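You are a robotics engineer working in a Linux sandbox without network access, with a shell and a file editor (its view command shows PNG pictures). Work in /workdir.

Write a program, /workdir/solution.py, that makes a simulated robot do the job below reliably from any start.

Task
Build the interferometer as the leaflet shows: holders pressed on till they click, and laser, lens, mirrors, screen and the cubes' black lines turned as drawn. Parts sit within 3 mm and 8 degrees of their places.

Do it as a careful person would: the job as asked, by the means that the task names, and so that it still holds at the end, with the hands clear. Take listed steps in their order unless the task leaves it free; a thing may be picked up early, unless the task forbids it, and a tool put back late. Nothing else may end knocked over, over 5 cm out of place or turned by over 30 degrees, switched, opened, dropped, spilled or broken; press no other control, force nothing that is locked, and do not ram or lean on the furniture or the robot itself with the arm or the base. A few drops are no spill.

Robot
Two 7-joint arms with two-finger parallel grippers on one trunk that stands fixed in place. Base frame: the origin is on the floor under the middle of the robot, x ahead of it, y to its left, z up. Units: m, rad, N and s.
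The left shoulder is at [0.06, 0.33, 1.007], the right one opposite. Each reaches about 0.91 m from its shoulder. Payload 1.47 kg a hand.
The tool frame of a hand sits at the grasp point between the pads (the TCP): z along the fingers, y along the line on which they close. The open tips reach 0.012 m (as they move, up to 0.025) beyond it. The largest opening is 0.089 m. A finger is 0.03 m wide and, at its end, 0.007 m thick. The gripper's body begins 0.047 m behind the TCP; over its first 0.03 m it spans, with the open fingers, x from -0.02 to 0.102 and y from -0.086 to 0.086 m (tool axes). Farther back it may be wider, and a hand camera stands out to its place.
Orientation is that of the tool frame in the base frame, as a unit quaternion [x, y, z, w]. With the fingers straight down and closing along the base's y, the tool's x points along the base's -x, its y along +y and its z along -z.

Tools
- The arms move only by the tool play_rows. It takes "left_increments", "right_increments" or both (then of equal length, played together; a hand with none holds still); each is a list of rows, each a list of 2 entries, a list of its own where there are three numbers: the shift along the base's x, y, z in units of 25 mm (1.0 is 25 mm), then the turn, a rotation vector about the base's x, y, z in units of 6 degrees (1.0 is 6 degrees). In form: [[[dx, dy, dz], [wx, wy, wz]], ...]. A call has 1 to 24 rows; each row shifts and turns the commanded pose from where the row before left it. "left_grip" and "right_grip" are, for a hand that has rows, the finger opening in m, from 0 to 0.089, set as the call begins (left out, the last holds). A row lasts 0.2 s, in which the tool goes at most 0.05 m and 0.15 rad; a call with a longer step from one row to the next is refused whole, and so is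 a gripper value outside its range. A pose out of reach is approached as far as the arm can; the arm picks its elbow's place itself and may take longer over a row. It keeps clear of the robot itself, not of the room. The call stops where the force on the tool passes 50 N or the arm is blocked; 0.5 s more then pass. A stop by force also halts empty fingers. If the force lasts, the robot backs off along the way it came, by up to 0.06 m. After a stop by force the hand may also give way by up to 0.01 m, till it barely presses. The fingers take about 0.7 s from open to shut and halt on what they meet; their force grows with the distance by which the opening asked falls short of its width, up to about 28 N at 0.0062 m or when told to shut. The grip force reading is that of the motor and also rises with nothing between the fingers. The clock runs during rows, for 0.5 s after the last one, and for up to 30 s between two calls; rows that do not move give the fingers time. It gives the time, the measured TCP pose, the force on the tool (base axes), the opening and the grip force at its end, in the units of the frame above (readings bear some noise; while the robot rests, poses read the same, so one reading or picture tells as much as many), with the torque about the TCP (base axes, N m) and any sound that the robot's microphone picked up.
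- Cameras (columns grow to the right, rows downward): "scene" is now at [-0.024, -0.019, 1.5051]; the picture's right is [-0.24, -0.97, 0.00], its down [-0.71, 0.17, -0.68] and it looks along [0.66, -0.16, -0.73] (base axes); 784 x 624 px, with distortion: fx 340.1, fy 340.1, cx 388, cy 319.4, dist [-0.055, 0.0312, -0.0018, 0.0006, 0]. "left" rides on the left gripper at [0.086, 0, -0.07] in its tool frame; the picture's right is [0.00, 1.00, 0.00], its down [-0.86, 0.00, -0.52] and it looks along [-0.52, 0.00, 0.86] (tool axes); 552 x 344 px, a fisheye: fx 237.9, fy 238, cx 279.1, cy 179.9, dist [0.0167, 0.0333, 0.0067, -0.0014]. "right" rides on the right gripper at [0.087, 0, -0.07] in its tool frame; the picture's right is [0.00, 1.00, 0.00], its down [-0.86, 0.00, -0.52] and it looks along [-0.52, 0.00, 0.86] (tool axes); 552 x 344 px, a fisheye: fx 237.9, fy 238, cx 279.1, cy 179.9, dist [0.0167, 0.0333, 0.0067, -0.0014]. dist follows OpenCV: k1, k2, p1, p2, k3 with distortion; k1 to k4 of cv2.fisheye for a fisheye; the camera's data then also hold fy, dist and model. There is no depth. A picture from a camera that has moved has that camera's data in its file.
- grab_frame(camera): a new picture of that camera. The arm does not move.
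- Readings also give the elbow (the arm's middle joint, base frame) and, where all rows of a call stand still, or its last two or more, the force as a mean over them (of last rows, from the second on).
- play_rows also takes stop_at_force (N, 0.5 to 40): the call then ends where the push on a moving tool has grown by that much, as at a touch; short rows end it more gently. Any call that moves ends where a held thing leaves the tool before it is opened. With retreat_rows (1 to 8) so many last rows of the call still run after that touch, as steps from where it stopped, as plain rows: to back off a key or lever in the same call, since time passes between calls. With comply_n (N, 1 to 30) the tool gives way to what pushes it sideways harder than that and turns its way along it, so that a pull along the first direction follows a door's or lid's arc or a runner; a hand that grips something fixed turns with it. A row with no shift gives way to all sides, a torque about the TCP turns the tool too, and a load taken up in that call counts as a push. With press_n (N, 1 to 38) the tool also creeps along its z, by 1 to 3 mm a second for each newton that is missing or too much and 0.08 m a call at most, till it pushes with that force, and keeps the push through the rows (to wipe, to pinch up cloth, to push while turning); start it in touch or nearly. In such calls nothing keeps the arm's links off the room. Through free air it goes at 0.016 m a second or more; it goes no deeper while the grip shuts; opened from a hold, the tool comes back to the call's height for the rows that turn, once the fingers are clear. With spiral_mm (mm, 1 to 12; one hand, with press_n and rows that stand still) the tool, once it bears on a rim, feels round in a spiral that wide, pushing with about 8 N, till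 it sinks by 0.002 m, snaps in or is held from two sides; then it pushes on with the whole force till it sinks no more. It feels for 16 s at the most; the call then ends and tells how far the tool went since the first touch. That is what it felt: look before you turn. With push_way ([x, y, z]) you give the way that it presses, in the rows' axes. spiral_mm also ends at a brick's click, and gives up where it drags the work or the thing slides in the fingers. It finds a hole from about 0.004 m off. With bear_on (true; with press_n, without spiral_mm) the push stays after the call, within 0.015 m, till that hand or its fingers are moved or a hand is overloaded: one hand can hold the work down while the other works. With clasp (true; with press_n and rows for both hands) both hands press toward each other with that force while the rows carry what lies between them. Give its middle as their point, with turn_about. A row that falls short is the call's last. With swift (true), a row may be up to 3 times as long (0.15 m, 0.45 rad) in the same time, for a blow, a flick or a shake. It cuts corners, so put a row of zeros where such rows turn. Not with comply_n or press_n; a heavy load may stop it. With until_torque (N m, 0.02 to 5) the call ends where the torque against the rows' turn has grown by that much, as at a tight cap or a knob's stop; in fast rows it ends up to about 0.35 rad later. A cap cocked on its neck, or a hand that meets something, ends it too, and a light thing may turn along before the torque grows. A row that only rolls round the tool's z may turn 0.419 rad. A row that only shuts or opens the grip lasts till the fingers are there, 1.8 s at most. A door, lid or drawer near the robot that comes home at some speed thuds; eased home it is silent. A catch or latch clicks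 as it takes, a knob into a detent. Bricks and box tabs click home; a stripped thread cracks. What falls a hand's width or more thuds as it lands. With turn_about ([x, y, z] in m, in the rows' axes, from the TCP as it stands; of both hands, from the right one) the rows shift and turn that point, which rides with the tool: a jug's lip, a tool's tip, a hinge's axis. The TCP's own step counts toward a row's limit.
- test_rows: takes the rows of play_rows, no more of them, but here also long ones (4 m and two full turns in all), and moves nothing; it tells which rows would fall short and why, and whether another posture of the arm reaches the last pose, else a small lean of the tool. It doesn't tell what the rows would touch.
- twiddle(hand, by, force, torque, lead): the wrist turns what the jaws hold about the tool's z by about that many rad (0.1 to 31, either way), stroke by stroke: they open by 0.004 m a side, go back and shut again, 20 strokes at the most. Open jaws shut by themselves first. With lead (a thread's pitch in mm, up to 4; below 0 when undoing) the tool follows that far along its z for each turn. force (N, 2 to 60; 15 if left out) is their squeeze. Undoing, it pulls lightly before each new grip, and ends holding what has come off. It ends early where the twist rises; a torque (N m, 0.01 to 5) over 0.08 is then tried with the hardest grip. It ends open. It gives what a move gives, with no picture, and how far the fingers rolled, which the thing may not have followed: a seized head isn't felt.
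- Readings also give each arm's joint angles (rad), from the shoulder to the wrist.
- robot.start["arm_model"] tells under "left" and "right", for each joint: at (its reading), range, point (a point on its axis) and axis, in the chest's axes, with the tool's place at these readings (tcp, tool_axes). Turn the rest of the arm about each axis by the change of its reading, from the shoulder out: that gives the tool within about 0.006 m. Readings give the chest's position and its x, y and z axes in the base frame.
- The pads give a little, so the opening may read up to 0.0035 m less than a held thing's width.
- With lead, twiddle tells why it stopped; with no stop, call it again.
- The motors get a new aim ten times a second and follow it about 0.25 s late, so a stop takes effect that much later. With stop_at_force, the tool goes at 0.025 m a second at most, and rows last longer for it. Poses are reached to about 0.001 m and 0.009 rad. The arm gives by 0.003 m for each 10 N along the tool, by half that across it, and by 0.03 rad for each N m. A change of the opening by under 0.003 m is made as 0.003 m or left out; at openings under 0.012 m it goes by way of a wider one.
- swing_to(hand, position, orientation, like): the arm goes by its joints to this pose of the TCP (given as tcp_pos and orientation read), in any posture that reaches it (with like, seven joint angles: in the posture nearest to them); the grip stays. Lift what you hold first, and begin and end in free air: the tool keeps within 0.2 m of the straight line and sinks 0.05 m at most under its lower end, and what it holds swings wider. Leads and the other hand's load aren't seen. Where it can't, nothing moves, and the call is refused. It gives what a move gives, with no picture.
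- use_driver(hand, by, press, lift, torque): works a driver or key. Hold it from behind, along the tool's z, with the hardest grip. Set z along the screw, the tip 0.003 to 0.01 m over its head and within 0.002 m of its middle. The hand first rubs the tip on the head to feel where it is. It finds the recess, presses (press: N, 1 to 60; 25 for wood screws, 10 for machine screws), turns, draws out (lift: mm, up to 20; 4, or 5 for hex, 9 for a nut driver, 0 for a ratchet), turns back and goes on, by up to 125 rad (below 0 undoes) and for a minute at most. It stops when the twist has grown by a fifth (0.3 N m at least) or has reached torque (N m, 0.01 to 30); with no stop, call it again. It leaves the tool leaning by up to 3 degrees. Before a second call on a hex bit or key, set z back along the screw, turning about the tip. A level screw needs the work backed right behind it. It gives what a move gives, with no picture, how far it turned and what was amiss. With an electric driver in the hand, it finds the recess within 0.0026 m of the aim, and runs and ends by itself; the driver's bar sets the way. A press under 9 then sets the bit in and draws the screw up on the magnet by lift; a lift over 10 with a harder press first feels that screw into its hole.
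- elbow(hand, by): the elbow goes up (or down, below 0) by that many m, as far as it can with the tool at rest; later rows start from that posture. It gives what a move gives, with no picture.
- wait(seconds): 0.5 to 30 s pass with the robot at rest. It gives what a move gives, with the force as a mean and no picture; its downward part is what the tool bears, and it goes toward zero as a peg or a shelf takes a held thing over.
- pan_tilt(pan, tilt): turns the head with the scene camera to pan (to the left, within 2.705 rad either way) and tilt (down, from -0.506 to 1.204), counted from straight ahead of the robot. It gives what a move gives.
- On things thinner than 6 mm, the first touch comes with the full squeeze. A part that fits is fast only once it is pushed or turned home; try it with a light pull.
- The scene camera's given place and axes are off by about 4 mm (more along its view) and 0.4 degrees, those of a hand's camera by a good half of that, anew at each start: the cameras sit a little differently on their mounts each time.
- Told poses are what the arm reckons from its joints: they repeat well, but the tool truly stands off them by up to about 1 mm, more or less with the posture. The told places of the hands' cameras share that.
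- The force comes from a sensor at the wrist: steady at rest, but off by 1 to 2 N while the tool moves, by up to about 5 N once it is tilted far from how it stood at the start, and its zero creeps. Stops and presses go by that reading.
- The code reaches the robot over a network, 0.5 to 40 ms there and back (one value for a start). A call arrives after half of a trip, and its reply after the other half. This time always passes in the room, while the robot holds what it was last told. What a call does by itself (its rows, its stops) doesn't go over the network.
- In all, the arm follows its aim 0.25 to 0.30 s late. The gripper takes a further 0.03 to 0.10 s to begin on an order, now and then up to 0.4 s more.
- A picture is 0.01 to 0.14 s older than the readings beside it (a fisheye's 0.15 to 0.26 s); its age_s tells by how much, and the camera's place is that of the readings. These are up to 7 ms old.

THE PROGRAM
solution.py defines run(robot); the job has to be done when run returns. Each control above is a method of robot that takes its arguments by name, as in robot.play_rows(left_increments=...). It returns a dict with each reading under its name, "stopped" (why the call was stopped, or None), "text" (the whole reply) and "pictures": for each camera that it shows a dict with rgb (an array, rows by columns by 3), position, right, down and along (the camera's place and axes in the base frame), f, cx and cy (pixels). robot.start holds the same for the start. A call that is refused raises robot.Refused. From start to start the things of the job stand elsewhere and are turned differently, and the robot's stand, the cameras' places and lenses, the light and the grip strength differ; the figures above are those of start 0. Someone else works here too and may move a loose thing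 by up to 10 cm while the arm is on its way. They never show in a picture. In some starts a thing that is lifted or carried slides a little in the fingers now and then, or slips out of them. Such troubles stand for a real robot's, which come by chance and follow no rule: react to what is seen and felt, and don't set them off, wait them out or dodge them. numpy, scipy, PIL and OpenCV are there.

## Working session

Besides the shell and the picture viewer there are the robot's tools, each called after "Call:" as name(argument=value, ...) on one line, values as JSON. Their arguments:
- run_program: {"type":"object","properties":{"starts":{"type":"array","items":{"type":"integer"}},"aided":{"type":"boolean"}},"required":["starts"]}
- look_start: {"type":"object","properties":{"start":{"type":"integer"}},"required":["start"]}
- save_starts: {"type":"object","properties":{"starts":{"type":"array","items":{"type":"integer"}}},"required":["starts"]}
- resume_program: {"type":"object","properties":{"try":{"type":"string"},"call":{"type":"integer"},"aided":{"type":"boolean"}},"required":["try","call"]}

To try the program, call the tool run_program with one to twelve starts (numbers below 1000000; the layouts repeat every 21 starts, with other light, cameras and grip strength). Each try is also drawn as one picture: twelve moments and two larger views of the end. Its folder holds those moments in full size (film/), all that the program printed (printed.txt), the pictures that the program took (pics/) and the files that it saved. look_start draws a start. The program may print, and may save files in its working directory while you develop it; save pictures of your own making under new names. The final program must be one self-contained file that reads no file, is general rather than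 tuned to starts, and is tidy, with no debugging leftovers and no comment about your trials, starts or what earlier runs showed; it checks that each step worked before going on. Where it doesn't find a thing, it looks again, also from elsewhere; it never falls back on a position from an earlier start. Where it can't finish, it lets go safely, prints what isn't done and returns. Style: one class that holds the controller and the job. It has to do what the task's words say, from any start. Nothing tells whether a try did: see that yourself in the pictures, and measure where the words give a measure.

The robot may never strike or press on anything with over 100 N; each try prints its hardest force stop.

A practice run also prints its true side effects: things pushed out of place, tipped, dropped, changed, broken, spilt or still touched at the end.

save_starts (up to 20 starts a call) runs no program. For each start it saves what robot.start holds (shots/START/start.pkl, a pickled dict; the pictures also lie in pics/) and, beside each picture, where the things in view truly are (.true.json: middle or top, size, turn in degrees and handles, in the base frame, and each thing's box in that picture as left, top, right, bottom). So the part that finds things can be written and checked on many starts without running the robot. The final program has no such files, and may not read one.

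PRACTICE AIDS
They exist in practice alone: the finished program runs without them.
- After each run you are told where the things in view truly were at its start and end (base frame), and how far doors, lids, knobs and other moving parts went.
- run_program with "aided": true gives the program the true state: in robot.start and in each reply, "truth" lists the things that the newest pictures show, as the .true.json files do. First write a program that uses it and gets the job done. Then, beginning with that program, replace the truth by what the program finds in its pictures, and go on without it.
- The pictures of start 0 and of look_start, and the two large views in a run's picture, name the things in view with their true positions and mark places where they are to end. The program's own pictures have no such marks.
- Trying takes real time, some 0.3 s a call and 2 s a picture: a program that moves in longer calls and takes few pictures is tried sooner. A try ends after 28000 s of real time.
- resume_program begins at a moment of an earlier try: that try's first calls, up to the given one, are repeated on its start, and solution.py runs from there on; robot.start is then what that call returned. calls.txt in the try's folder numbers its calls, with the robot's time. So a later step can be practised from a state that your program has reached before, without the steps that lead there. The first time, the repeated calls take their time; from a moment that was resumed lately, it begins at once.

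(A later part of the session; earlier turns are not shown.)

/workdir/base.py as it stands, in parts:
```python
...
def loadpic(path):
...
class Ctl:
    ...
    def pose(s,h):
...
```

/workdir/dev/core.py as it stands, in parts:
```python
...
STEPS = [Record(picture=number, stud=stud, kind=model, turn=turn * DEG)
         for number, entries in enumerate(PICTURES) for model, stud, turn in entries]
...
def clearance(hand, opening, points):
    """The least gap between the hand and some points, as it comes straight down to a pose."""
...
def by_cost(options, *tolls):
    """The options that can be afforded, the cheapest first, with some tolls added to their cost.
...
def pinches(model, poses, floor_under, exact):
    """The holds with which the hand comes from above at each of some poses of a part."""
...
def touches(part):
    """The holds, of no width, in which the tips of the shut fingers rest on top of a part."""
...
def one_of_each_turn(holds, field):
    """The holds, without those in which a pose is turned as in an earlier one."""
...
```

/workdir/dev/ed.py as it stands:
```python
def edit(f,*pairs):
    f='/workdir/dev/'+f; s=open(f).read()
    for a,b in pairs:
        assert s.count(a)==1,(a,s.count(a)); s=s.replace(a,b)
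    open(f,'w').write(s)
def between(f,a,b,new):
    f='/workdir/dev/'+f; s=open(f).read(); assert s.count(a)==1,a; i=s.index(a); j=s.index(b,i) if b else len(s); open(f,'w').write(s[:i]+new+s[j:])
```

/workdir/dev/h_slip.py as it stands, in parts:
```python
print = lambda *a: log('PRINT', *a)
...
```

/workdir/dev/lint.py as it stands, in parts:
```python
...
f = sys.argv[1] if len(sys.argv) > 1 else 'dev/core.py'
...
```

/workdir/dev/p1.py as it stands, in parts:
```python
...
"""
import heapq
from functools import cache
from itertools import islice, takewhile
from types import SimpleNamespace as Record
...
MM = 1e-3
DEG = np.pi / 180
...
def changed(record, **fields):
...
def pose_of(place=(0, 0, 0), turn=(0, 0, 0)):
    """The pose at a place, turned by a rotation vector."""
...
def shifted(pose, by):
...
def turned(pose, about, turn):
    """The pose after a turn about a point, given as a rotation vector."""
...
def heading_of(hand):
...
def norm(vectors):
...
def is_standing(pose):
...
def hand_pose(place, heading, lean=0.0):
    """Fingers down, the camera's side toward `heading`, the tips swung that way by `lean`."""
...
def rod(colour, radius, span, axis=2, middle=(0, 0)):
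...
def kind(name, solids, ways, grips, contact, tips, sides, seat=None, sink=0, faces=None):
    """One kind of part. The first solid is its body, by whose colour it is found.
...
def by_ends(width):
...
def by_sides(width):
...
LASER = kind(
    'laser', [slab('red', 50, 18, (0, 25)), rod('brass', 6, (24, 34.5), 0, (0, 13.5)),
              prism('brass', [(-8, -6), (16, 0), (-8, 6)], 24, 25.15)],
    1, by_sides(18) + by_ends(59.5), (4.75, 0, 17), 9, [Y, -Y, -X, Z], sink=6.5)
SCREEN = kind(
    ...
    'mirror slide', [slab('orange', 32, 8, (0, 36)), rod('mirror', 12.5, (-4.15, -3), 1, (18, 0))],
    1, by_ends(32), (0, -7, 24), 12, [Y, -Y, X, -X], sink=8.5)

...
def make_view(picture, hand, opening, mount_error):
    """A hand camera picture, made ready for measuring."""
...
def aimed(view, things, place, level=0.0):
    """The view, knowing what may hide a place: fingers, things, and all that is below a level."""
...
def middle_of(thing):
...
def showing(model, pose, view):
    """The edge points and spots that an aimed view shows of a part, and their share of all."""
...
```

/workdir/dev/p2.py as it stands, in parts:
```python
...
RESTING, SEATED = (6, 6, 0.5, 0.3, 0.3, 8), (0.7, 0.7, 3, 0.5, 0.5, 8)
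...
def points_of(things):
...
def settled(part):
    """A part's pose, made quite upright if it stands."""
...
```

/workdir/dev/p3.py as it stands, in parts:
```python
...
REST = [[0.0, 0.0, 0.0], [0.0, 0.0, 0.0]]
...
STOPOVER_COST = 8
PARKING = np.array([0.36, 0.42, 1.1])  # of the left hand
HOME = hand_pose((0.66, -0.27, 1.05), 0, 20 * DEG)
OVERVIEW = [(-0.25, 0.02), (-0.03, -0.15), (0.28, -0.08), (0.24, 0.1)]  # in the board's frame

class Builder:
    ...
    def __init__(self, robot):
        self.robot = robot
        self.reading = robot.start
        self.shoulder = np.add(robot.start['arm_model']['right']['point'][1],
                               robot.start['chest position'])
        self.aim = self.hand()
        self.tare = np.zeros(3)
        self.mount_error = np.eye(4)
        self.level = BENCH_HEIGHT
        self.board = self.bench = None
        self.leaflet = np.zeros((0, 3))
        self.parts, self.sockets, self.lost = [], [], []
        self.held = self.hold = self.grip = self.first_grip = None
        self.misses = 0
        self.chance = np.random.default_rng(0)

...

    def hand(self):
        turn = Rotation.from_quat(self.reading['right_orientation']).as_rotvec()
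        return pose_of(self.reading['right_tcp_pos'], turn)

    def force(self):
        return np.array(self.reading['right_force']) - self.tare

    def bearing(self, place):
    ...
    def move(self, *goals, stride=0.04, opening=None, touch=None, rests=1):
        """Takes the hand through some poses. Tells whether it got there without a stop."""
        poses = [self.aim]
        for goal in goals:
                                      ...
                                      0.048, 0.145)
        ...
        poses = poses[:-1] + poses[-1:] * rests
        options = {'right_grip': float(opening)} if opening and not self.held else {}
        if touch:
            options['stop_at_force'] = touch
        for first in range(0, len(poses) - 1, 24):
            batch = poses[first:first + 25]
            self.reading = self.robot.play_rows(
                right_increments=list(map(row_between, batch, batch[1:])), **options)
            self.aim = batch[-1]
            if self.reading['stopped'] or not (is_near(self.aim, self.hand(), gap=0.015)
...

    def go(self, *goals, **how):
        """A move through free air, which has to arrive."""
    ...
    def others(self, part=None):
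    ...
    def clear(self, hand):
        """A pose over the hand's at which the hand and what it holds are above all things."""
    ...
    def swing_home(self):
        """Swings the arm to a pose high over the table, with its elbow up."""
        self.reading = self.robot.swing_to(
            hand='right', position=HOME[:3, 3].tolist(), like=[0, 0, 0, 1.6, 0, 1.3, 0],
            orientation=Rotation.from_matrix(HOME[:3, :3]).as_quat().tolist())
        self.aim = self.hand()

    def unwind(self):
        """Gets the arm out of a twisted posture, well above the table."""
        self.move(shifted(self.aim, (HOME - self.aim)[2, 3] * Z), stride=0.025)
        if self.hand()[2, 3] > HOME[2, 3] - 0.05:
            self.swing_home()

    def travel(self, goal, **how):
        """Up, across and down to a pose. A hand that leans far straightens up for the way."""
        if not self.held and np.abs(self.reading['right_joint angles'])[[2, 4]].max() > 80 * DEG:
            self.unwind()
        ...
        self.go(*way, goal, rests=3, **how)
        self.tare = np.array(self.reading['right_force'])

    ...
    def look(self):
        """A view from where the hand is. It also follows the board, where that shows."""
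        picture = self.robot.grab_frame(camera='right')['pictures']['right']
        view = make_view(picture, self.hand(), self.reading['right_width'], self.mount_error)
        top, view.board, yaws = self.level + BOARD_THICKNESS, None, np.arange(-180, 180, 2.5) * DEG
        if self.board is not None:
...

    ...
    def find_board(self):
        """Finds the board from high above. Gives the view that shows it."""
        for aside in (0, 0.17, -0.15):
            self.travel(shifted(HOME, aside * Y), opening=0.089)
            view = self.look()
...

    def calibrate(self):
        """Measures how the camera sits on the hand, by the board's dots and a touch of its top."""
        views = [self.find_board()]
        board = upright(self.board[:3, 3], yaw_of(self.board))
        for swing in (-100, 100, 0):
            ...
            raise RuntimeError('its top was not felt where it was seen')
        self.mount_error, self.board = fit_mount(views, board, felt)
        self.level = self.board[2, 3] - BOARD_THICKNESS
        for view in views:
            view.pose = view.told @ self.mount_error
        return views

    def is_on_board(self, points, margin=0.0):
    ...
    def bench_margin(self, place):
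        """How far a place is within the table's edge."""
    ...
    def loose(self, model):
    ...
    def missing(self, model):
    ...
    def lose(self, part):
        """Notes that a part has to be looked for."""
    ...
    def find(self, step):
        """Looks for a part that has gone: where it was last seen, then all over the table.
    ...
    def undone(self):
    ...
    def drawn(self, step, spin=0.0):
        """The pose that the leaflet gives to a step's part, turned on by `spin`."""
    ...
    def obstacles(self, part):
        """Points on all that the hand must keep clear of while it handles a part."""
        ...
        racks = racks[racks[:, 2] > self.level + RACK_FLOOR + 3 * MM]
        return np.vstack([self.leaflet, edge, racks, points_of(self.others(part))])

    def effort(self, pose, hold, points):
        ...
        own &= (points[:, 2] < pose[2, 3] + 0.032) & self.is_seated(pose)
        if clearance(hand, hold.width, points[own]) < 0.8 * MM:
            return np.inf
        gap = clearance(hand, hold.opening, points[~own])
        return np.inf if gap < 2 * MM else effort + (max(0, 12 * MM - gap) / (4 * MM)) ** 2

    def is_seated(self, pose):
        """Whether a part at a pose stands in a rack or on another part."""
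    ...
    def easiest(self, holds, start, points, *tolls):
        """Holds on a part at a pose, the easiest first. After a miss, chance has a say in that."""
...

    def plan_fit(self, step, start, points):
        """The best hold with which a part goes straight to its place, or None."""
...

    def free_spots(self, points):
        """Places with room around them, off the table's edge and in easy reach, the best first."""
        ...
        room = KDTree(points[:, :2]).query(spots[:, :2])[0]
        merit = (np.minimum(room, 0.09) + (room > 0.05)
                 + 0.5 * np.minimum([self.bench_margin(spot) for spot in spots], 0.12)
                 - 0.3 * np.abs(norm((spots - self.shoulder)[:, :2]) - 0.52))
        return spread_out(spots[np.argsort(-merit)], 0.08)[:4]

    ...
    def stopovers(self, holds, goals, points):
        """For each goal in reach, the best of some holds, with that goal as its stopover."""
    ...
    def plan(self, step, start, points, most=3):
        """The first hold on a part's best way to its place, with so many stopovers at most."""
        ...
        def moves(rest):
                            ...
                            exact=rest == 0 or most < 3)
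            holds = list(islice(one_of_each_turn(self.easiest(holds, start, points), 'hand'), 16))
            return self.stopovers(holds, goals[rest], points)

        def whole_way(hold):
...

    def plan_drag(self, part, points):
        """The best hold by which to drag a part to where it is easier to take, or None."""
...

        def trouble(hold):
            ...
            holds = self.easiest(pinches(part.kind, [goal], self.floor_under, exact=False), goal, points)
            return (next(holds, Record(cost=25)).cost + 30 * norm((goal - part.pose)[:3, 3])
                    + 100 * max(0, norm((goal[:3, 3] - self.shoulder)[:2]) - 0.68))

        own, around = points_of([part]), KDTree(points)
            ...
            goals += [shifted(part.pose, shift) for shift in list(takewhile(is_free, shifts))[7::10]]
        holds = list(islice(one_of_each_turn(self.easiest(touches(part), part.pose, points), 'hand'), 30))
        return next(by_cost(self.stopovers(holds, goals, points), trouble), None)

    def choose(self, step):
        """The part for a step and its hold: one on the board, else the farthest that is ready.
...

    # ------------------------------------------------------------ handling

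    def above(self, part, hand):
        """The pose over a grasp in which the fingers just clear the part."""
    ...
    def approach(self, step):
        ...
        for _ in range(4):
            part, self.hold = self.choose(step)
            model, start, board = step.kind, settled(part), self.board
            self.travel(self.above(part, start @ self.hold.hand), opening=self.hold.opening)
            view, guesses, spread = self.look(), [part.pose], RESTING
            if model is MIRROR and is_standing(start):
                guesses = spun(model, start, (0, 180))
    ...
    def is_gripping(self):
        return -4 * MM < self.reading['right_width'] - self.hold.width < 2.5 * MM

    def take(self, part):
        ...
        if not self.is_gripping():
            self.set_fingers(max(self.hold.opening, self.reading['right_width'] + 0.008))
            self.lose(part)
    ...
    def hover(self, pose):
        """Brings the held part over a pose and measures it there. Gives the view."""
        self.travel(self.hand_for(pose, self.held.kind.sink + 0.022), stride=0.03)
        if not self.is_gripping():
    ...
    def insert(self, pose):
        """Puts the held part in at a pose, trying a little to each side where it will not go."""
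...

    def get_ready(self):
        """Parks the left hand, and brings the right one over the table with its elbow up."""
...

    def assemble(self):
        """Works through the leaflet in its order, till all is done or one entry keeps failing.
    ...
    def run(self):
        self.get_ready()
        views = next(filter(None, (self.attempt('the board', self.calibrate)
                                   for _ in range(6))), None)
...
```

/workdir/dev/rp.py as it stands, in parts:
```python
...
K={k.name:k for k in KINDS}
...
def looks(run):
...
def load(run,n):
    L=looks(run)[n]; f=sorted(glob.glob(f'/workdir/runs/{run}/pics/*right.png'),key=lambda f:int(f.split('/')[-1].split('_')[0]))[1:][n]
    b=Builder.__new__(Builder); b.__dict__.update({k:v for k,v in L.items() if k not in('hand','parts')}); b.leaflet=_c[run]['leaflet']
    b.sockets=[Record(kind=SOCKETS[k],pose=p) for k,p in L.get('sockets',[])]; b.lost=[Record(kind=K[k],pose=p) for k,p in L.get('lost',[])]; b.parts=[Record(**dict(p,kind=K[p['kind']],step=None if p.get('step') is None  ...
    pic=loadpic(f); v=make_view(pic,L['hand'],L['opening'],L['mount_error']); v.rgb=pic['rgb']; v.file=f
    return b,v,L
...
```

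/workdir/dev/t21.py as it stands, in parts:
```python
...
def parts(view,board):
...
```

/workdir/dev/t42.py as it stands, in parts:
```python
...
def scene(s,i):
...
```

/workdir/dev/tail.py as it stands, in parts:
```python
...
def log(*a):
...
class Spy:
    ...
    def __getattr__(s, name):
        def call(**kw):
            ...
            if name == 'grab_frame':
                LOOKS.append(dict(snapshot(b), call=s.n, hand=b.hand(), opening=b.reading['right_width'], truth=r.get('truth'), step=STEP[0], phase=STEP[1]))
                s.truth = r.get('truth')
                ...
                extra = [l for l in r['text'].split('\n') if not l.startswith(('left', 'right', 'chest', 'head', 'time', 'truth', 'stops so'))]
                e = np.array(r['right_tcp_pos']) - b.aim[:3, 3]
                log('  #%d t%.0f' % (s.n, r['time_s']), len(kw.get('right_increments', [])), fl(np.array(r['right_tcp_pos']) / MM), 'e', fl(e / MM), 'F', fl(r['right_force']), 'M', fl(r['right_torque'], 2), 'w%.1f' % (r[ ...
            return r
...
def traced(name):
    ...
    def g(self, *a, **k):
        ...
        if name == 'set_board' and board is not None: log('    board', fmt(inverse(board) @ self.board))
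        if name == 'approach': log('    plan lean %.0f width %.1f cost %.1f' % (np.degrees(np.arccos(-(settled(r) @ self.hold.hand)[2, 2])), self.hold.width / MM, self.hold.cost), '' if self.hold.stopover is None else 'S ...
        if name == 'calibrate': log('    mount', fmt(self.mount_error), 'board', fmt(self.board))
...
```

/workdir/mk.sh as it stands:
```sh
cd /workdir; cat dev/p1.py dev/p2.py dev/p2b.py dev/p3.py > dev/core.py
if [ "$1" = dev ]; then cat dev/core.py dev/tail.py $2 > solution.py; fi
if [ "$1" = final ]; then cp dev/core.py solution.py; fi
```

```bash
cd /workdir && cp -r dev dev_bak016 && python3 - <<'EOF'
import sys; sys.path.insert(0,'dev')
from ed import *
edit('p1.py',("import heapq\n","import heapq\nfrom copy import copy\n"),
("rod('brass', 6, (24, 34.5), 0, (0, 13.5))","rod('brass', 6, (24, 35), 0, (0, 13.5))"),
("by_sides(18) + by_ends(59.5), (4.75, 0, 17)","by_sides(18) + by_ends(60.4), (5.1, 0, 17)"),
("1, by_ends(32), (0, -7, 24)","1, by_ends(32), (0, -8, 24)"))
edit('p3.py',
("""PARKING = np.array([0.36, 0.42, 1.1])  # of the left hand
HOME = hand_pose((0.66, -0.27, 1.05), 0, 20 * DEG)
""","""SIDES = {'left': 1, 'right': -1}
PARKING = {side: (0.38, 0.44 * sign, 1.1) for side, sign in SIDES.items()}
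HOME = {side: hand_pose((0.66, 0.27 * sign, 1.05), 0, 20 * DEG) for side, sign in SIDES.items()}
"""),
("""        self.shoulder = np.add(robot.start['arm_model']['right']['point'][1],
                               robot.start['chest position'])
""","""        self.shoulders = {side: np.add(robot.start['arm_model'][side]['point'][1],
                                       robot.start['chest position']) for side in SIDES}
        self.side = 'left'
"""),
("self.mount_error = np.eye(4)\n","self.mount_errors = {side: np.eye(4) for side in SIDES}\n"),
("""    def hand(self):
        turn = Rotation.from_quat(self.reading['right_orientation']).as_rotvec()
        return pose_of(self.reading['right_tcp_pos'], turn)

    def force(self):
        return np.array(self.reading['right_force']) - self.tare
""","""    @property
    def shoulder(self):
        return self.shoulders[self.side]

    def read(self, name):
        \"\"\"A reading of the arm that is at work.\"\"\"
        return np.array(self.reading[f'{self.side}_{name}'])

    def play(self, rows, opening=None, **options):
        options[f'{self.side}_increments'] = rows
        if opening:
            options[f'{self.side}_grip'] = float(min(opening, 0.089))
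        self.reading = self.robot.play_rows(**options)

    def hand(self):
        return pose_of(self.read('tcp_pos'), Rotation.from_quat(self.read('orientation')).as_rotvec())

    def force(self):
        return self.read('force') - self.tare
"""),
("""        options = {'right_grip': float(opening)} if opening and not self.held else {}
        if touch:
            options['stop_at_force'] = touch
""","""        options = {'stop_at_force': touch} if touch else {}
"""),
("""            self.reading = self.robot.play_rows(
                right_increments=list(map(row_between, batch, batch[1:])), **options)
""","""            self.play(list(map(row_between, batch, batch[1:])), not self.held and opening, **options)
"""),
("""        self.reading = self.robot.play_rows(
            right_increments=[REST] * 3, right_grip=float(min(opening, 0.089)))
""","""        self.play([REST] * 3, opening)
"""),
("""        self.reading = self.robot.swing_to(
            hand='right', position=HOME[:3, 3].tolist(), like=[0, 0, 0, 1.6, 0, 1.3, 0],
            orientation=Rotation.from_matrix(HOME[:3, :3]).as_quat().tolist())
""","""        home = HOME[self.side]
        self.reading = self.robot.swing_to(
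            hand=self.side, position=home[:3, 3].tolist(), like=[0, 0, 0, 1.6, 0, 1.3, 0],
            orientation=Rotation.from_matrix(home[:3, :3]).as_quat().tolist())
"""),
("""        self.move(shifted(self.aim, (HOME - self.aim)[2, 3] * Z), stride=0.025)
        if self.hand()[2, 3] > HOME[2, 3] - 0.05:
            self.swing_home()
""","""        height = HOME[self.side][2, 3]
        self.move(shifted(self.aim, (height - self.aim[2, 3]) * Z), stride=0.025)
        if self.hand()[2, 3] > height - 0.05:
            self.swing_home()

    def use_arm(self, side):
        \"\"\"Has an arm at work over the table, and the other one parked beside the robot.\"\"\"
        if side != self.side:
            if self.parts:
                self.unwind()
            self.move(hand_pose(PARKING[self.side], heading_of(self.aim)))
            self.side = side
            self.aim = self.hand()
            self.swing_home()
"""),
("np.abs(self.reading['right_joint angles'])","np.abs(self.read('joint angles'))"),
("self.tare = np.array(self.reading['right_force'])","self.tare = self.read('force')"),
("""        picture = self.robot.grab_frame(camera='right')['pictures']['right']
        view = make_view(picture, self.hand(), self.reading['right_width'], self.mount_error)
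""","""        picture = self.robot.grab_frame(camera=self.side)['pictures'][self.side]
        view = make_view(picture, self.hand(), self.read('width'), self.mount_errors[self.side])
"""),
("shifted(HOME, aside * Y)","shifted(HOME[self.side], aside * Y)"),
("        views = [self.find_board()]\n","        self.use_arm('right')\n        views = [self.find_board()]\n"),
("self.mount_error, self.board = fit_mount","self.mount_errors['right'], self.board = fit_mount"),
("view.told @ self.mount_error\n","view.told @ self.mount_errors['right']\n"),
("        return np.vstack([self.leaflet, edge, racks, points_of(self.others(part))])",
"""        parts = [changed(other, pose=self.drawn(other.step)) if other.step else other
                 for other in self.others(part)]
        return np.vstack([self.leaflet, edge, racks, points_of(parts)])"""),
("""        if clearance(hand, hold.width, points[own]) < 0.8 * MM:
            return np.inf
        gap = clearance(hand, hold.opening, points[~own])
        return np.inf if gap < 2 * MM else effort""","""        least = 2 * MM / (1 + self.misses)
        if clearance(hand, hold.width, points[own]) < 0.4 * least:
            return np.inf
        gap = clearance(hand, hold.opening, points[~own])
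        return np.inf if gap < least else effort"""),
("""        merit = (np.minimum(room, 0.09) + (room > 0.05)
                 + 0.5 * np.minimum([self.bench_margin(spot) for spot in spots], 0.12)
                 - 0.3 * np.abs(norm((spots - self.shoulder)[:, :2]) - 0.52))
""","""        reach = np.maximum(*(norm((spots - self.shoulders[side])[:, :2])
                             for side in ('right', self.side)))
        merit = (np.minimum(room, 0.09) + (room > 0.05) + (reach < 0.8) - 0.3 * np.abs(reach - 0.52)
                 + 0.5 * np.minimum([self.bench_margin(spot) for spot in spots], 0.12))
"""),
("""    def plan_drag(self, part, points):""","""    def plan_pass(self, part, points):
        \"\"\"The best hold by which to lay a part, much as it lies now, on a free spot, or None.\"\"\"
        foot = np.array([*middle_of(part)[:2], points_of([part])[:, 2].min()])
        goals = [turned(shifted(part.pose, spot - foot), spot, angle * DEG * Z)
                 for spot in self.free_spots(points) for angle in range(0, 360, 30)]
        holds = pinches(part.kind, [part.pose], self.floor_under, exact=False)
        holds = self.shortlist(holds, part.pose, points)
        return next(by_cost(self.stopovers(holds, goals, points)), None)

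    def plan_drag(self, part, points):"""),
("""            holds = list(islice(one_of_each_turn(self.easiest(holds, start, points), 'hand'), 16))
            return self.stopovers(holds, goals[rest], points)
""","""            return self.stopovers(self.shortlist(holds, start, points), goals[rest], points)
"""),
("""        holds = list(islice(one_of_each_turn(self.easiest(touches(part), part.pose, points), 'hand'), 30))
""","""        holds = self.shortlist(touches(part), part.pose, points, 30)
"""),
("""    def plan_fit(self, step""","""    def shortlist(self, holds, start, points, count=16):
        return list(islice(one_of_each_turn(self.easiest(holds, start, points), 'hand'), count))

    def plan_fit(self, step"""),
("self.reading['right_width'] - self.hold.width","self.read('width') - self.hold.width"),
("self.reading['right_width'] + 0.008","self.read('width') + 0.008"),
("self.held.kind.sink + 0.022","self.held.kind.sink + 0.035"),
("        self.get_ready()\n",""),
)
between('p3.py','    def get_ready(self):','    def assemble(','')
between('p3.py','    def choose(self, step):','    # ------------------------------------------------------------ handling','''    def plans(self, step, part):
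        """The ways to get on with a part, as an arm and a hold or None, the better ones first.

        A part that cannot be taken where it lies, or that keeps eluding the fingers, is passed
        over by the left hand or dragged.
        """
        points, left = self.obstacles(part), copy(self)
        left.side = 'left'
        if self.misses % 5 != 3 or self.is_seated(part.pose):
            yield 'right', self.plan(step, settled(part), points)
        if not self.is_seated(part.pose):
            yield 'left', left.plan_pass(part, points)
            yield 'right', self.plan_drag(part, points)
            yield 'left', left.plan_drag(part, points)
        yield 'right', self.misses > 3 and self.plan_pass(part, points)

    def choose(self, step):
        """The part for a step, its arm and its hold: one on the board, else the farthest ready."""
        def rank(part):
            ready = is_standing(part.pose) and self.plan_fit(step, settled(part), self.obstacles(part))
            place = middle_of(part)
            return not self.is_on_board(place), not ready, -norm((place - self.shoulder)[:2])

        self.use_arm('right')
        if self.missing(step.kind):
            self.find(step)
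        for part in sorted(self.loose(step.kind), key=rank):
            for side, hold in self.plans(step, part):
                if hold:
                    return part, side, hold
        for part in self.loose(step.kind):
            self.lose(part)
        raise RuntimeError('none was found that can be taken')

''')
edit('p3.py',("""            part, self.hold = self.choose(step)
            model, start, board = step.kind, settled(part), self.board
            self.travel(self.above(part, start @ self.hold.hand), opening=self.hold.opening)
            view, guesses, spread = self.look(), [part.pose], RESTING
""","""            part, side, self.hold = self.choose(step)
            model, start, board = step.kind, settled(part), self.board
            self.use_arm(side)
            self.travel(self.above(part, start @ self.hold.hand), opening=self.hold.opening)
            view, guesses, spread = self.look(), [part.pose], RESTING
            if side == 'left' or showing(model, start, aimed(view, [], start[:3, 3]))[2] < 0.3:
                return part
"""))
s=open('dev/tail.py').read()
s=s.replace("opening=b.reading['right_width']","opening=b.read('width'), mount_error=b.mount_errors[b.side]")
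s=s.replace("e = np.array(r['right_tcp_pos']) - b.aim[:3, 3]","r0 = r; r = {k.replace(b.side, 'right'): v for k, v in r.items() if b.side == 'right' or not k.startswith('right')}; e = np.array(r['right_tcp_pos']) - b.aim[:3, 3]")
s=s.replace("len(kw.get('right_increments', []))","len(kw.get(b.side + '_increments', []))").replace("'THUD' if 'thud' in r['text'] else '')","'THUD' if 'thud' in r['text'] else '', 'LEFT' if b.side == 'left' else ''); r = r0")
s=s.replace("'STOPOVER w%.0f %s up %s' % (","'STOPOVER %s w%.0f %s up %s' % (self.side, ")
open('dev/tail.py','w').write(s)
s=open('dev/rp.py').read()
s=s.replace("pics/*right.png'),key=lambda f:int(f.split('/')[-1].split('_')[0]))[1:][n]","pics/*t.png'),key=lambda f:int(f.split('/')[-1].split('_')[0]))[2:][n]")
s=s.replace("    pic=loadpic(f);","    b.side=L.get('side','right'); b.shoulders=L.get('shoulders') or {'right':L['shoulder'],'left':L['shoulder']*[1,-1,1]}; b.use_arm=lambda s:None\n    pic=loadpic(f);")
open('dev/rp.py','w').write(s)
EOF
sh mk.sh; python3 dev/lint.py; grep -n "right" dev/p3.py; ls runs/016_start38/pics | head -8; cat dev/t42.py; cat dev/ds.py
```

```text
unused globals []
unknown attrs set() unused set()
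long lines [341, 719, 790, 1028, 1115, 1135, 1165, 1246, 1249, 1252, 1313, 1336, 1374, 1384, 1563, 1574, 1597, 1670, 1727, 1847, 1877]
9:SIDES = {'left': 1, 'right': -1}
167:            view.board = fit_board(view, upright((*self.board[:2, 3], top), yaw_of(self.board)))
214:        self.use_arm('right')
216:        board = upright(self.board[:3, 3], yaw_of(self.board))
232:        self.mount_errors['right'], self.board = fit_mount(views, board, felt)
235:            view.pose = view.told @ self.mount_errors['right']
289:        return Record(kind=SOCKETS[part.kind.name], pose=upright(part.pose[:3, 3], yaw))
372:        return upright(place, yaw_of(self.board) + step.turn + spin)
435:                             for side in ('right', self.side)))
510:            shifts = np.arange(1, 29)[:, None] * put(upright(0 * Z, angle), 2.5 * MM * X)
524:            yield 'right', self.plan(step, settled(part), points)
527:            yield 'right', self.plan_drag(part, points)
529:        yield 'right', self.misses > 3 and self.plan_pass(part, points)
538:        self.use_arm('right')
645:        return upright((*place[:2], goal[2, 3]), yaw_of(goal) + self.askew(post))
724:        for side in put(upright(0 * Z, heading_of(self.aim)), np.array([0 * X, X, -X, Y, -Y])):
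751:            pose = upright(self.drawn(step)[:3, 3], yaw_of(pose))
000_left.json
000_left.png
000_right.json
000_right.png
000_scene.json
000_scene.png
005_right.json
005_right.png
# planner on the drop data set: each fallen part alone, with the earlier steps built
from t40 import *
def lean(H): return np.degrees(np.arccos(-H[2,2]))
def scene(s,i):
    D,b=builder(s); fits=pickle.load(open(f'/workdir/data/fit{s}.pkl','rb'))
    if i not in fits: return None
    for st,p in zip(STEPS[:7],b.loose(HOLDER)): p.pose=b.drawn(st); p.step=st
    steps=list(STEPS[7:])
    for j,d in enumerate(D['drops'][:i+1]):
        m=K[d['kind']]; st=next(x for x in steps if x.kind is m); steps=[x for x in steps if x is not st]
        own=min(b.loose(m),key=lambda p:norm((p.pose[:3,3]-d['place'])[:2]))
        if j<i: own.pose=b.drawn(st); own.step=st
        else: own.pose=fits[i][1]
    return b,own,st
if __name__=='__main__':
  for a in sys.argv[1:]:
    s,*ii=map(int,a.split(':'))
    for i in ii or range(13):
        r=scene(s,i)
        if not r: continue
        b,part,st=r; t=time.time(); out='%d:%d %s t%.0f r%.2f'%(s,i,part.kind.name[:9],np.degrees(np.arccos(part.pose[2,2])),norm((middle_of(part)-b.shoulder)[:2]))
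        for _ in range(6):
            h=b.plan(st,settled(part),b.obstacles(part))
            if not h:
                h=b.plan_drag(part,b.obstacles(part)); out+=' DRAG'+(str(((h.stopover-part.pose)[:2,3]/MM).round()) if h else '')
            if not h: out+=' NONE'; break
            out+=' [c%.0f w%.0f%s L%.0f'%(h.cost,h.width/MM,'n' if h.opening-h.width<.01 else '',lean(part.pose@h.hand))
            if h.stopover is None: out+='>%.0f]'%lean(h.hand); break
            out+='>%.0f %s]'%(lean(h.stopover@h.hand),'sock' if b.is_seated(h.stopover) else 'up' if is_standing(h.stopover) else 'lie'); part.pose=h.stopover
        n=out.count('['); t=time.time()-t
        print(out+' %.0fs'%t if 'DRAG' in out or t>60 else '%d:%d=%d'%(s,i,n),end='\n' if 'DRAG' in out or t>60 else ' ',flush=True)
# rebuilds the drop data set from logs and pictures
from rp import *
import re
def build(run):
    d=f'/workdir/data/{run}'; files=sorted(glob.glob(d+'/pics/*right.png'),key=lambda f:int(f.split('/')[-1].split('_')[0]))[1:]
    s=int(run.split('start')[1]); st=pickle.load(open(f'/workdir/shots/{s}/start.pkl','rb'))
    b=Builder(Record(start=st)); p=st['pictures']['right']
    def cam(p):
        T=pose_of(p['position']); T[:3,:3]=Rotation.from_matrix(np.c_[p['right'],p['down'],p['along']]).as_matrix(); return T
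    M=inverse(b.hand())@cam(p); views=[]; drops=[]; cur=None; survey=[]
    for l in open(d+'/log.txt'):
        nums=lambda s:[float(x) for x in re.findall(r'-?\d+\.?\d*',s)]
        if m:=re.search(r' w(\d+\.\d)',l): w=float(m[1])*MM
        if m:=re.search(r'look (\d+)',l):
            f=files[int(m[1])]; v=(f,cam(loadpic(f))@inverse(M),w); views.append(v)
            if cur is not None: cur.append(v)
        if l.startswith('    mount'):
            n=np.array(nums(l)); err=pose_of(n[:3]*MM,n[3:6]*DEG); board=pose_of(n[6:9]*MM,n[9:12]*DEG); survey=views[-5:-1]; cur=survey
        if l.startswith('=='): kindname=l[3:].split('@')[0]; cur=None
        if l.startswith('DROP ['): cur=[]; drops.append(dict(kind=kindname,place=np.array(nums(l))*MM,views=cur,true=None))
        if l.startswith('DROP true'): drops[-1]['true']=nums(l)
    b.mount_error=err; b.board=board; b.level=board[2,3]-BOARD_THICKNESS
    V=[mk(v,err) for v in survey]
    for v in V[-1:]:
        top=board[2,3]; B=fit_board(v,board)
        if B is None: B=fit_board(v,search_board(v,top,np.arange(-130,-50,2.5)*DEG),(9*MM,7*MM,5*MM))
        if B is not None: b.board=B
    b.bench=bench_outline(V,b.level); b.leaflet=leaflet_points(V,b.board,b.level)
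    for model in KINDS: b.search(model,V)
    return dict(run=run,start=s,err=err,board=b.board,level=b.level,bench=b.bench,leaflet=b.leaflet,parts=[(p.kind.name,p.pose) for p in b.parts],drops=drops,survey=survey)
def mk(v,err):
    pic=loadpic(v[0]); r=make_view(pic,v[1],v[2],err); r.rgb=pic['rgb']; return r
def dataset(s): return pickle.load(open(f'/workdir/data/ds{s}.pkl','rb'))
STARTS=[1,2,3,4,6,7,8,10]
if __name__=='__main__':
    for s in sys.argv[1:]:
        D=build(f'013_start{s}'); pickle.dump(D,open(f'/workdir/data/ds{s}.pkl','wb')); print(s,len(D['parts']),[(d['kind'][:5],d['true'] and int(d['true'][4])) for d in D['drops']])
```

```bash
cd /workdir && export OMP_NUM_THREADS=1 OPENBLAS_NUM_THREADS=1 && python3 - <<'EOF'
import sys; sys.path.insert(0,'dev')
from ed import *
edit('p3.py',("""SIDES = {'left': 1, 'right': -1}
PARKING = {side: (0.38, 0.44 * sign, 1.1) for side, sign in SIDES.items()}
HOME = {side: hand_pose((0.66, 0.27 * sign, 1.05), 0, 20 * DEG) for side, sign in SIDES.items()}
""","""SIDES = 'left', 'right'
PARKING = {'left': (0.36, 0.42, 1.1), 'right': (0.45, -0.6, 1.05)}
HOME = {side: hand_pose((0.66, y, 1.05), 0, 20 * DEG) for side, y in zip(SIDES, (0.27, -0.27))}
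"""),
("""            if self.parts:
                self.unwind()
            self.move(hand_pose(PARKING[self.side], heading_of(self.aim)))
""","""            place, roll = PARKING[self.side], heading_of(self.aim) - self.bearing(self.aim[:3, 3])
            self.move(self.clear(self.aim), hand_pose(place, self.bearing(place) + roll))
"""))
EOF
sh mk.sh; cat > dev/t55.py <<'EOF'
import sys; sys.path.insert(0,'/workdir/dev')
from rp import *
def lean(H): return np.degrees(np.arccos(-H[2,2]))
def chain(b,part,st):
    t=time.time(); out='%s t%.0f r%.2f'%(part.kind.name[:9],np.degrees(np.arccos(part.pose[2,2])),norm((middle_of(part)-b.shoulder)[:2])); b.misses=1
    for _ in range(8):
        side,h=next(((s,h) for s,h in b.plans(st,part) if h),(None,None))
        if not h: out+=' NONE'; b.misses+=1; continue
        if not h.width: out+=' DRAG'+side[0]+str(((h.stopover-part.pose)[:2,3]/MM).round()); b.misses+=1; part.pose=h.stopover; continue
        out+=' [%s c%.0f w%.0f%s L%.0f'%(side[0],h.cost,h.width/MM,'n' if h.opening-h.width<.01 else '',lean(part.pose@h.hand)); b.misses=0
        if h.stopover is None: out+='>%.0f]'%lean(h.hand); break
        part.pose=h.stopover; out+='>%.0f %s %s]'%(lean(h.stopover@h.hand),'sock' if b.is_seated(h.stopover) else 'up' if is_standing(h.stopover) else 'lie',(middle_of(part)[:2]*100).round())
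    return out+' %.0fs'%(time.time()-t)
if __name__=='__main__':
  for a in sys.argv[1:]:
    run,name=a.split(':'); run=run if '_' in run else '016_start'+run
    for n,L in enumerate(looks(run)):
        c=[(k,p) for k,p in L['lost']+[(p['kind'],p['pose']) for p in L['parts']] if k.startswith(name) and not is_standing(p)]
        if c: break
    b,v,L=load(run,n); m=K[c[0][0]]; part=next((p for p in b.parts if p.kind is m and not is_standing(p.pose)),None)
    if part is None: part=Record(kind=m,pose=c[0][1],step=None); b.parts.append(part)
    print(a,chain(b,part,next(s for s in b.undone() if s.kind is m)),flush=True)
EOF
(python3 dev/t55.py 39:lens '42:laser c' '43:laser c' &  python3 dev/t55.py '44:laser c' '45:laser c' '46:laser c'; wait)
```

```text
39:lens lens post t85 r0.76 [l c13 w13 L9>9 lie [68. 23.]] [r c23 w34 L35>36 lie [ 54. -45.]] [r c6 w34 L60>30] 8s
44:laser c laser cra t83 r0.79 [l c6 w57 L25>25 lie [66. 17.]] [r c20 w13 L24>22 lie [ 60. -73.]] [r c7 w58 L64>18] 8s
42:laser c laser cra t80 r0.97 [l c4 w58 L40>40 lie [58. 27.]] [r c21 w57 L30>30 lie [ 58. -21.]] [r c6 w58 L58>24] 4s
45:laser c laser cra t85 r0.97 [l c8 w58 L43>43 lie [56. 27.]] [r c18 w58 L29>32 lie [ 58. -39.]] [r c7 w58 L58>24] 5s
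43:laser c laser cra t81 r0.87 [l c9 w13 L22>22 lie [60. 23.]] [r c11 w58 L63>18] 3s
46:laser c laser cra t88 r0.75 [l c6 w58 L4>4 lie [ 54. -15.]] [r c8 w58 L52>36] 8s
```

```bash
cd /workdir && export OMP_NUM_THREADS=1 OPENBLAS_NUM_THREADS=1 && python3 - <<'EOF'
import sys; sys.path.insert(0,'dev')
from ed import *
edit('p3.py',("(0.36, 0.42, 1.1), 'right'","(0.33, 0.48, 1.1), 'right'"),("(reach < 0.8)","(reach < 0.76)"))
open('dev/h_slip.py','w').write('''
print = lambda *a: None
def harness(b):
    rng = np.random.default_rng(int(b.robot.start['pictures']['right']['rgb'].sum()) + SEED)
    todo = [s for s in STEPS if rng.random() < CHANCE.get(s.kind.name, CHANCE['other'])]
    take, build, undone, find = b.take, b.build, b.undone, b.find
    state = dict(step=None); given_up = []; tries = {}
    def my_take(part):
        take(part)
        if any(s is state['step'] for s in todo):
            todo[:] = [s for s in todo if s is not state['step']]
            up = b.clear(b.aim); a = rng.uniform(0, 2 * np.pi)
            up = shifted(b.aim, min(rng.uniform(0.05, 0.11), (up - b.aim)[2, 3]) * Z)
            b.go(up, turned(up, up[:3, 3], rng.uniform(2, 7) * DEG * np.array([np.cos(a), np.sin(a), 0])), stride=0.03)
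            part.pose = b.hand() @ b.grip; b.held = None; b.lose(part)
            b.move(b.aim, opening=min(0.089, b.hold.width + 0.006), stride=0.03, rests=3)
            log('DROP'); raise RuntimeError('dropped')
    def my_build(step):
        state['step'] = step; n = tries[STEPS.index(step)] = tries.get(STEPS.index(step), 0) + 1
        if (n > 11 or b.misses > 6 or state.pop('gone', 0)) and not b.held:
            log('DROP GIVEN UP', step.kind.name); b.misses = 0
            given_up.extend(s for s in STEPS[STEPS.index(step):] if s.stud == step.stud); return
        build(step)
    def my_find(step):
        m = b.misses; find(step); state['gone'] = b.misses > m
    b.take, b.build, b.find = my_take, my_build, my_find
    b.undone = lambda: [s for s in undone() if not any(s is g for g in given_up)]
    inspect = b.inspect; b.inspect = lambda: None if given_up else inspect()
    b.run()
SEED = 0
CHANCE = {'holder': 0.05, 'screen clip': 0.15, 'other': 0.33}
''')
EOF
cat > dev/t56.py <<'EOF'
from t42 import scene
from t55 import *
for a in sys.argv[1:]:
    s,*ii=map(int,a.split(':'))
    for i in ii or range(13):
        r=scene(s,i)
        if r:
            r[0].side='right'; o=chain(*r)
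            print(('%d:%d '%(s,i)+o) if 'DRAG' in o or 'NONE' in o or '[l' in o else '%d:%d=%d'%(s,i,o.count('[r')),flush=True)
EOF
sh mk.sh dev dev/h_slip.py; cd dev; (timeout 550 python3 t56.py 1 2 3 4 > ../v/o1.txt 2>&1 & timeout 550 python3 t56.py 6 7 8 10 > ../v/o2.txt 2>&1; wait); cat ../v/o1.txt ../v/o2.txt | grep -v "=" ; cat ../v/o1.txt ../v/o2.txt | grep "=" | tr '\n' ' '
```

```text
1:3 cube tabl t79 r0.79 [l c13 w56 L36>36 lie [64. 23.]] [r c19 w33 L35>37 lie [ 58. -41.]] [r c4 w33 L41>36] 7s
2:0 lens post t79 r0.75 DRAGr[17. 41.] [r c13 w34 L13>66] 24s
2:1 laser cra t76 r0.81 [l c6 w58 L32>32 lie [78. 15.]] [l c3 w58 L33>33 lie [78. 15.]] [l c3 w58 L33>33 lie [78. 15.]] [l c3 w58 L33>33 lie [78. 15.]] [l c3 w58 L33>33 lie [78. 15.]] [l c3 w58 L33>33 lie [78. 15.]] [l c3 w58 L33>33 lie [78. 15.]] [l c3 w58 L33>33 lie [78. 15.]] 13s
3:1 laser cra t116 r1.00 [l c3 w58 L18>18 lie [60. 25.]] [r c25 w57 L26>38 lie [ 68. -61.]] [r c7 w58 L40>42] 5s
3:5 kinematic t90 r0.96 [l c5 w13 L24>24 lie [54. -1.]] [r c16 w33 L18>17 lie [ 58. -33.]] [r c4 w33 L37>36] 4s
4:1 laser cra t82 r0.92 [l c2 w58 L12>12 lie [70. 15.]] [r c22 w57 L31>24 lie [ 54. -15.]] [r c7 w58 L58>24] 4s
4:3 cube tabl t79 r0.86 DRAGr[-40.  20.] [r c23 w56 L36>36 lie [ 58. -73.]] [r c5 w33 L53>24] 25s
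6:1 laser cra t82 r0.83 [l c3 w57 L10>10 lie [56. 23.]] [r c13 w58 L29>54 sock [64. -8.]] [r c0 w26 L0>0] 4s
7:3 cube tabl t77 r0.90 [l c22 w13n L45>45 lie [52. 27.]] [r c14 w33 L25>25 lie [ 58. -47.]] [r c4 w33 L41>36] 3s
8:0 lens post t82 r0.70 [l c5 w12 L4>4 lie [68. 19.]] [r c13 w12 L52>30 sock [ 66. -20.]] [r c0 w34 L0>0] 9s
8:1 laser cra t82 r0.93 [l c2 w58 L16>16 lie [68. 19.]] [r c23 w57 L31>30 lie [ 58. -47.]] [r c7 w58 L64>18] 4s
10:0 lens post t93 r0.75 DRAGr[-13.  16.] DRAGr[ 13. -16.] DRAGr[-13.  16.] DRAGr[  6. -19.] DRAGr[-6. 19.] DRAGr[  6. -19.] DRAGr[-6. 19.] DRAGr[ 13. -16.] 78s
1:0=2 1:1=1 1:2=3 1:4=1 1:6=2 1:9=3 1:10=3 1:11=2 1:12=3 2:2=3 2:3=2 2:4=3 2:5=3 2:6=3 2:7=2 2:8=3 2:9=3 3:0=2 3:2=2 3:3=2 3:4=2 3:6=2 3:9=3 3:10=3 3:11=1 3:12=3 4:0=2 4:2=3 4:4=1 4:5=3 4:6=2 4:7=2 4:8=2 4:9=3 4:10=3 4:11=3 6:0=2 6:2=3 6:3=1 6:4=2 6:5=2 6:6=2 6:9=2 6:10=3 6:11=3 6:12=2 7:0=1 7:1=2 7:2=2 7:5=2 7:8=1 7:9=3 7:10=3 7:11=2 8:2=3 8:3=2 8:4=1 8:5=2 8:6=2 8:9=3 8:10=3 8:11=4 8:12=3 10:1=2 10:2=3 10:3=2 10:4=1 10:5=1 10:6=2 10:7=3 10:8=4 10:9=2 10:10=4 10:11=1 10:12=3 
```

```bash
cd /workdir/dev && cat t43.py | head -20; python3 t43.py 10:0 2:0 2>&1 | tail -3
```

```text
from ds import *
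ims=[]
for a in sys.argv[1:]:
    s,i=map(int,a.split(':')); D=dataset(s); d=D['drops'][i]
    v=mk(d['views'][6],D['err']); ims.append(label(crop(v,np.array(d['true'][:3]),.085,250,[]),a))
grid(ims,5)
```

View /workdir/v/a.png

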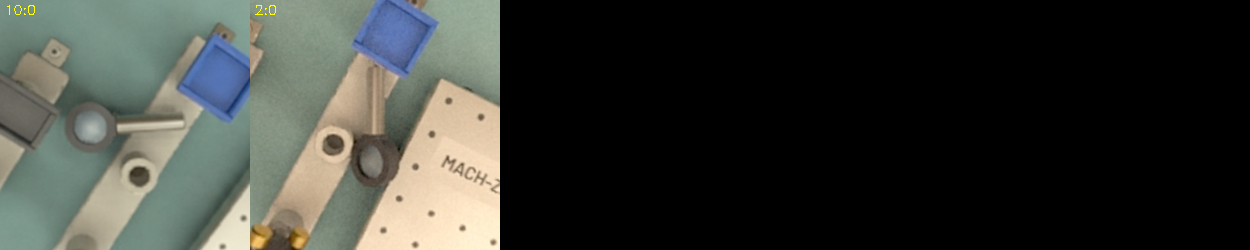

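```bash
cd /workdir && export OMP_NUM_THREADS=1 OPENBLAS_NUM_THREADS=1 && python3 - <<'EOF'
import sys; sys.path.insert(0,'dev')
from ed import *
edit('p3.py',("""        return next(by_cost(self.stopovers(holds, goals, points)), None)
""","""        return next(by_cost(self.stopovers(holds, goals, points), self.remoteness), None)
"""),
("""    def plan_pass(self, part, points):""","""    def remoteness(self, hold):
        \"\"\"A toll on stopovers that are far from the right arm.\"\"\"
        return 100 * max(0, norm((hold.stopover[:3, 3] - self.shoulders['right'])[:2]) - 0.66)

    def plan_pass(self, part, points):"""),
("""            return (next(holds, Record(cost=25)).cost + 30 * norm((goal - part.pose)[:3, 3])
                    + 100 * max(0, norm((goal[:3, 3] - self.shoulder)[:2]) - 0.68))
""","""            return next(holds, Record(cost=25)).cost + 30 * norm((goal - part.pose)[:3, 3])
"""),
("goals, points), trouble), None)","goals, points), self.remoteness, trouble), None)"))
EOF
sh mk.sh dev dev/h_slip.py; python3 dev/lint.py; cd dev; python3 t56.py 2:1 1:3 7:3 3:1
```

```text
unused globals []
unknown attrs set() unused set()
long lines [341, 719, 790, 1028, 1115, 1135, 1165, 1245, 1248, 1251, 1312, 1335, 1373, 1383, 1498, 1566, 1576, 1599, 1672, 1729, 1849, 1879]
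2:1 laser cra t76 r0.81 [l c13 w58 L32>32 lie [62. 17.]] [r c17 w58 L21>14 lie [ 58. -73.]] [r c7 w58 L64>18] 4s
1:3 cube tabl t79 r0.79 [l c18 w56 L42>42 lie [58. -3.]] [r c16 w13 L1>1 lie [ 58. -41.]] [r c4 w33 L41>36] 11s
7:3 cube tabl t77 r0.90 [l c24 w13n L45>45 lie [60. -3.]] [r c21 w56 L13>13 lie [ 58. -47.]] [r c4 w33 L41>36] 8s
3:1 laser cra t116 r1.00 [l c4 w58 L21>21 lie [56. -1.]] [r c19 w58 L36>2 lie [ 58. -33.]] [r c6 w58 L64>18] 5s
```

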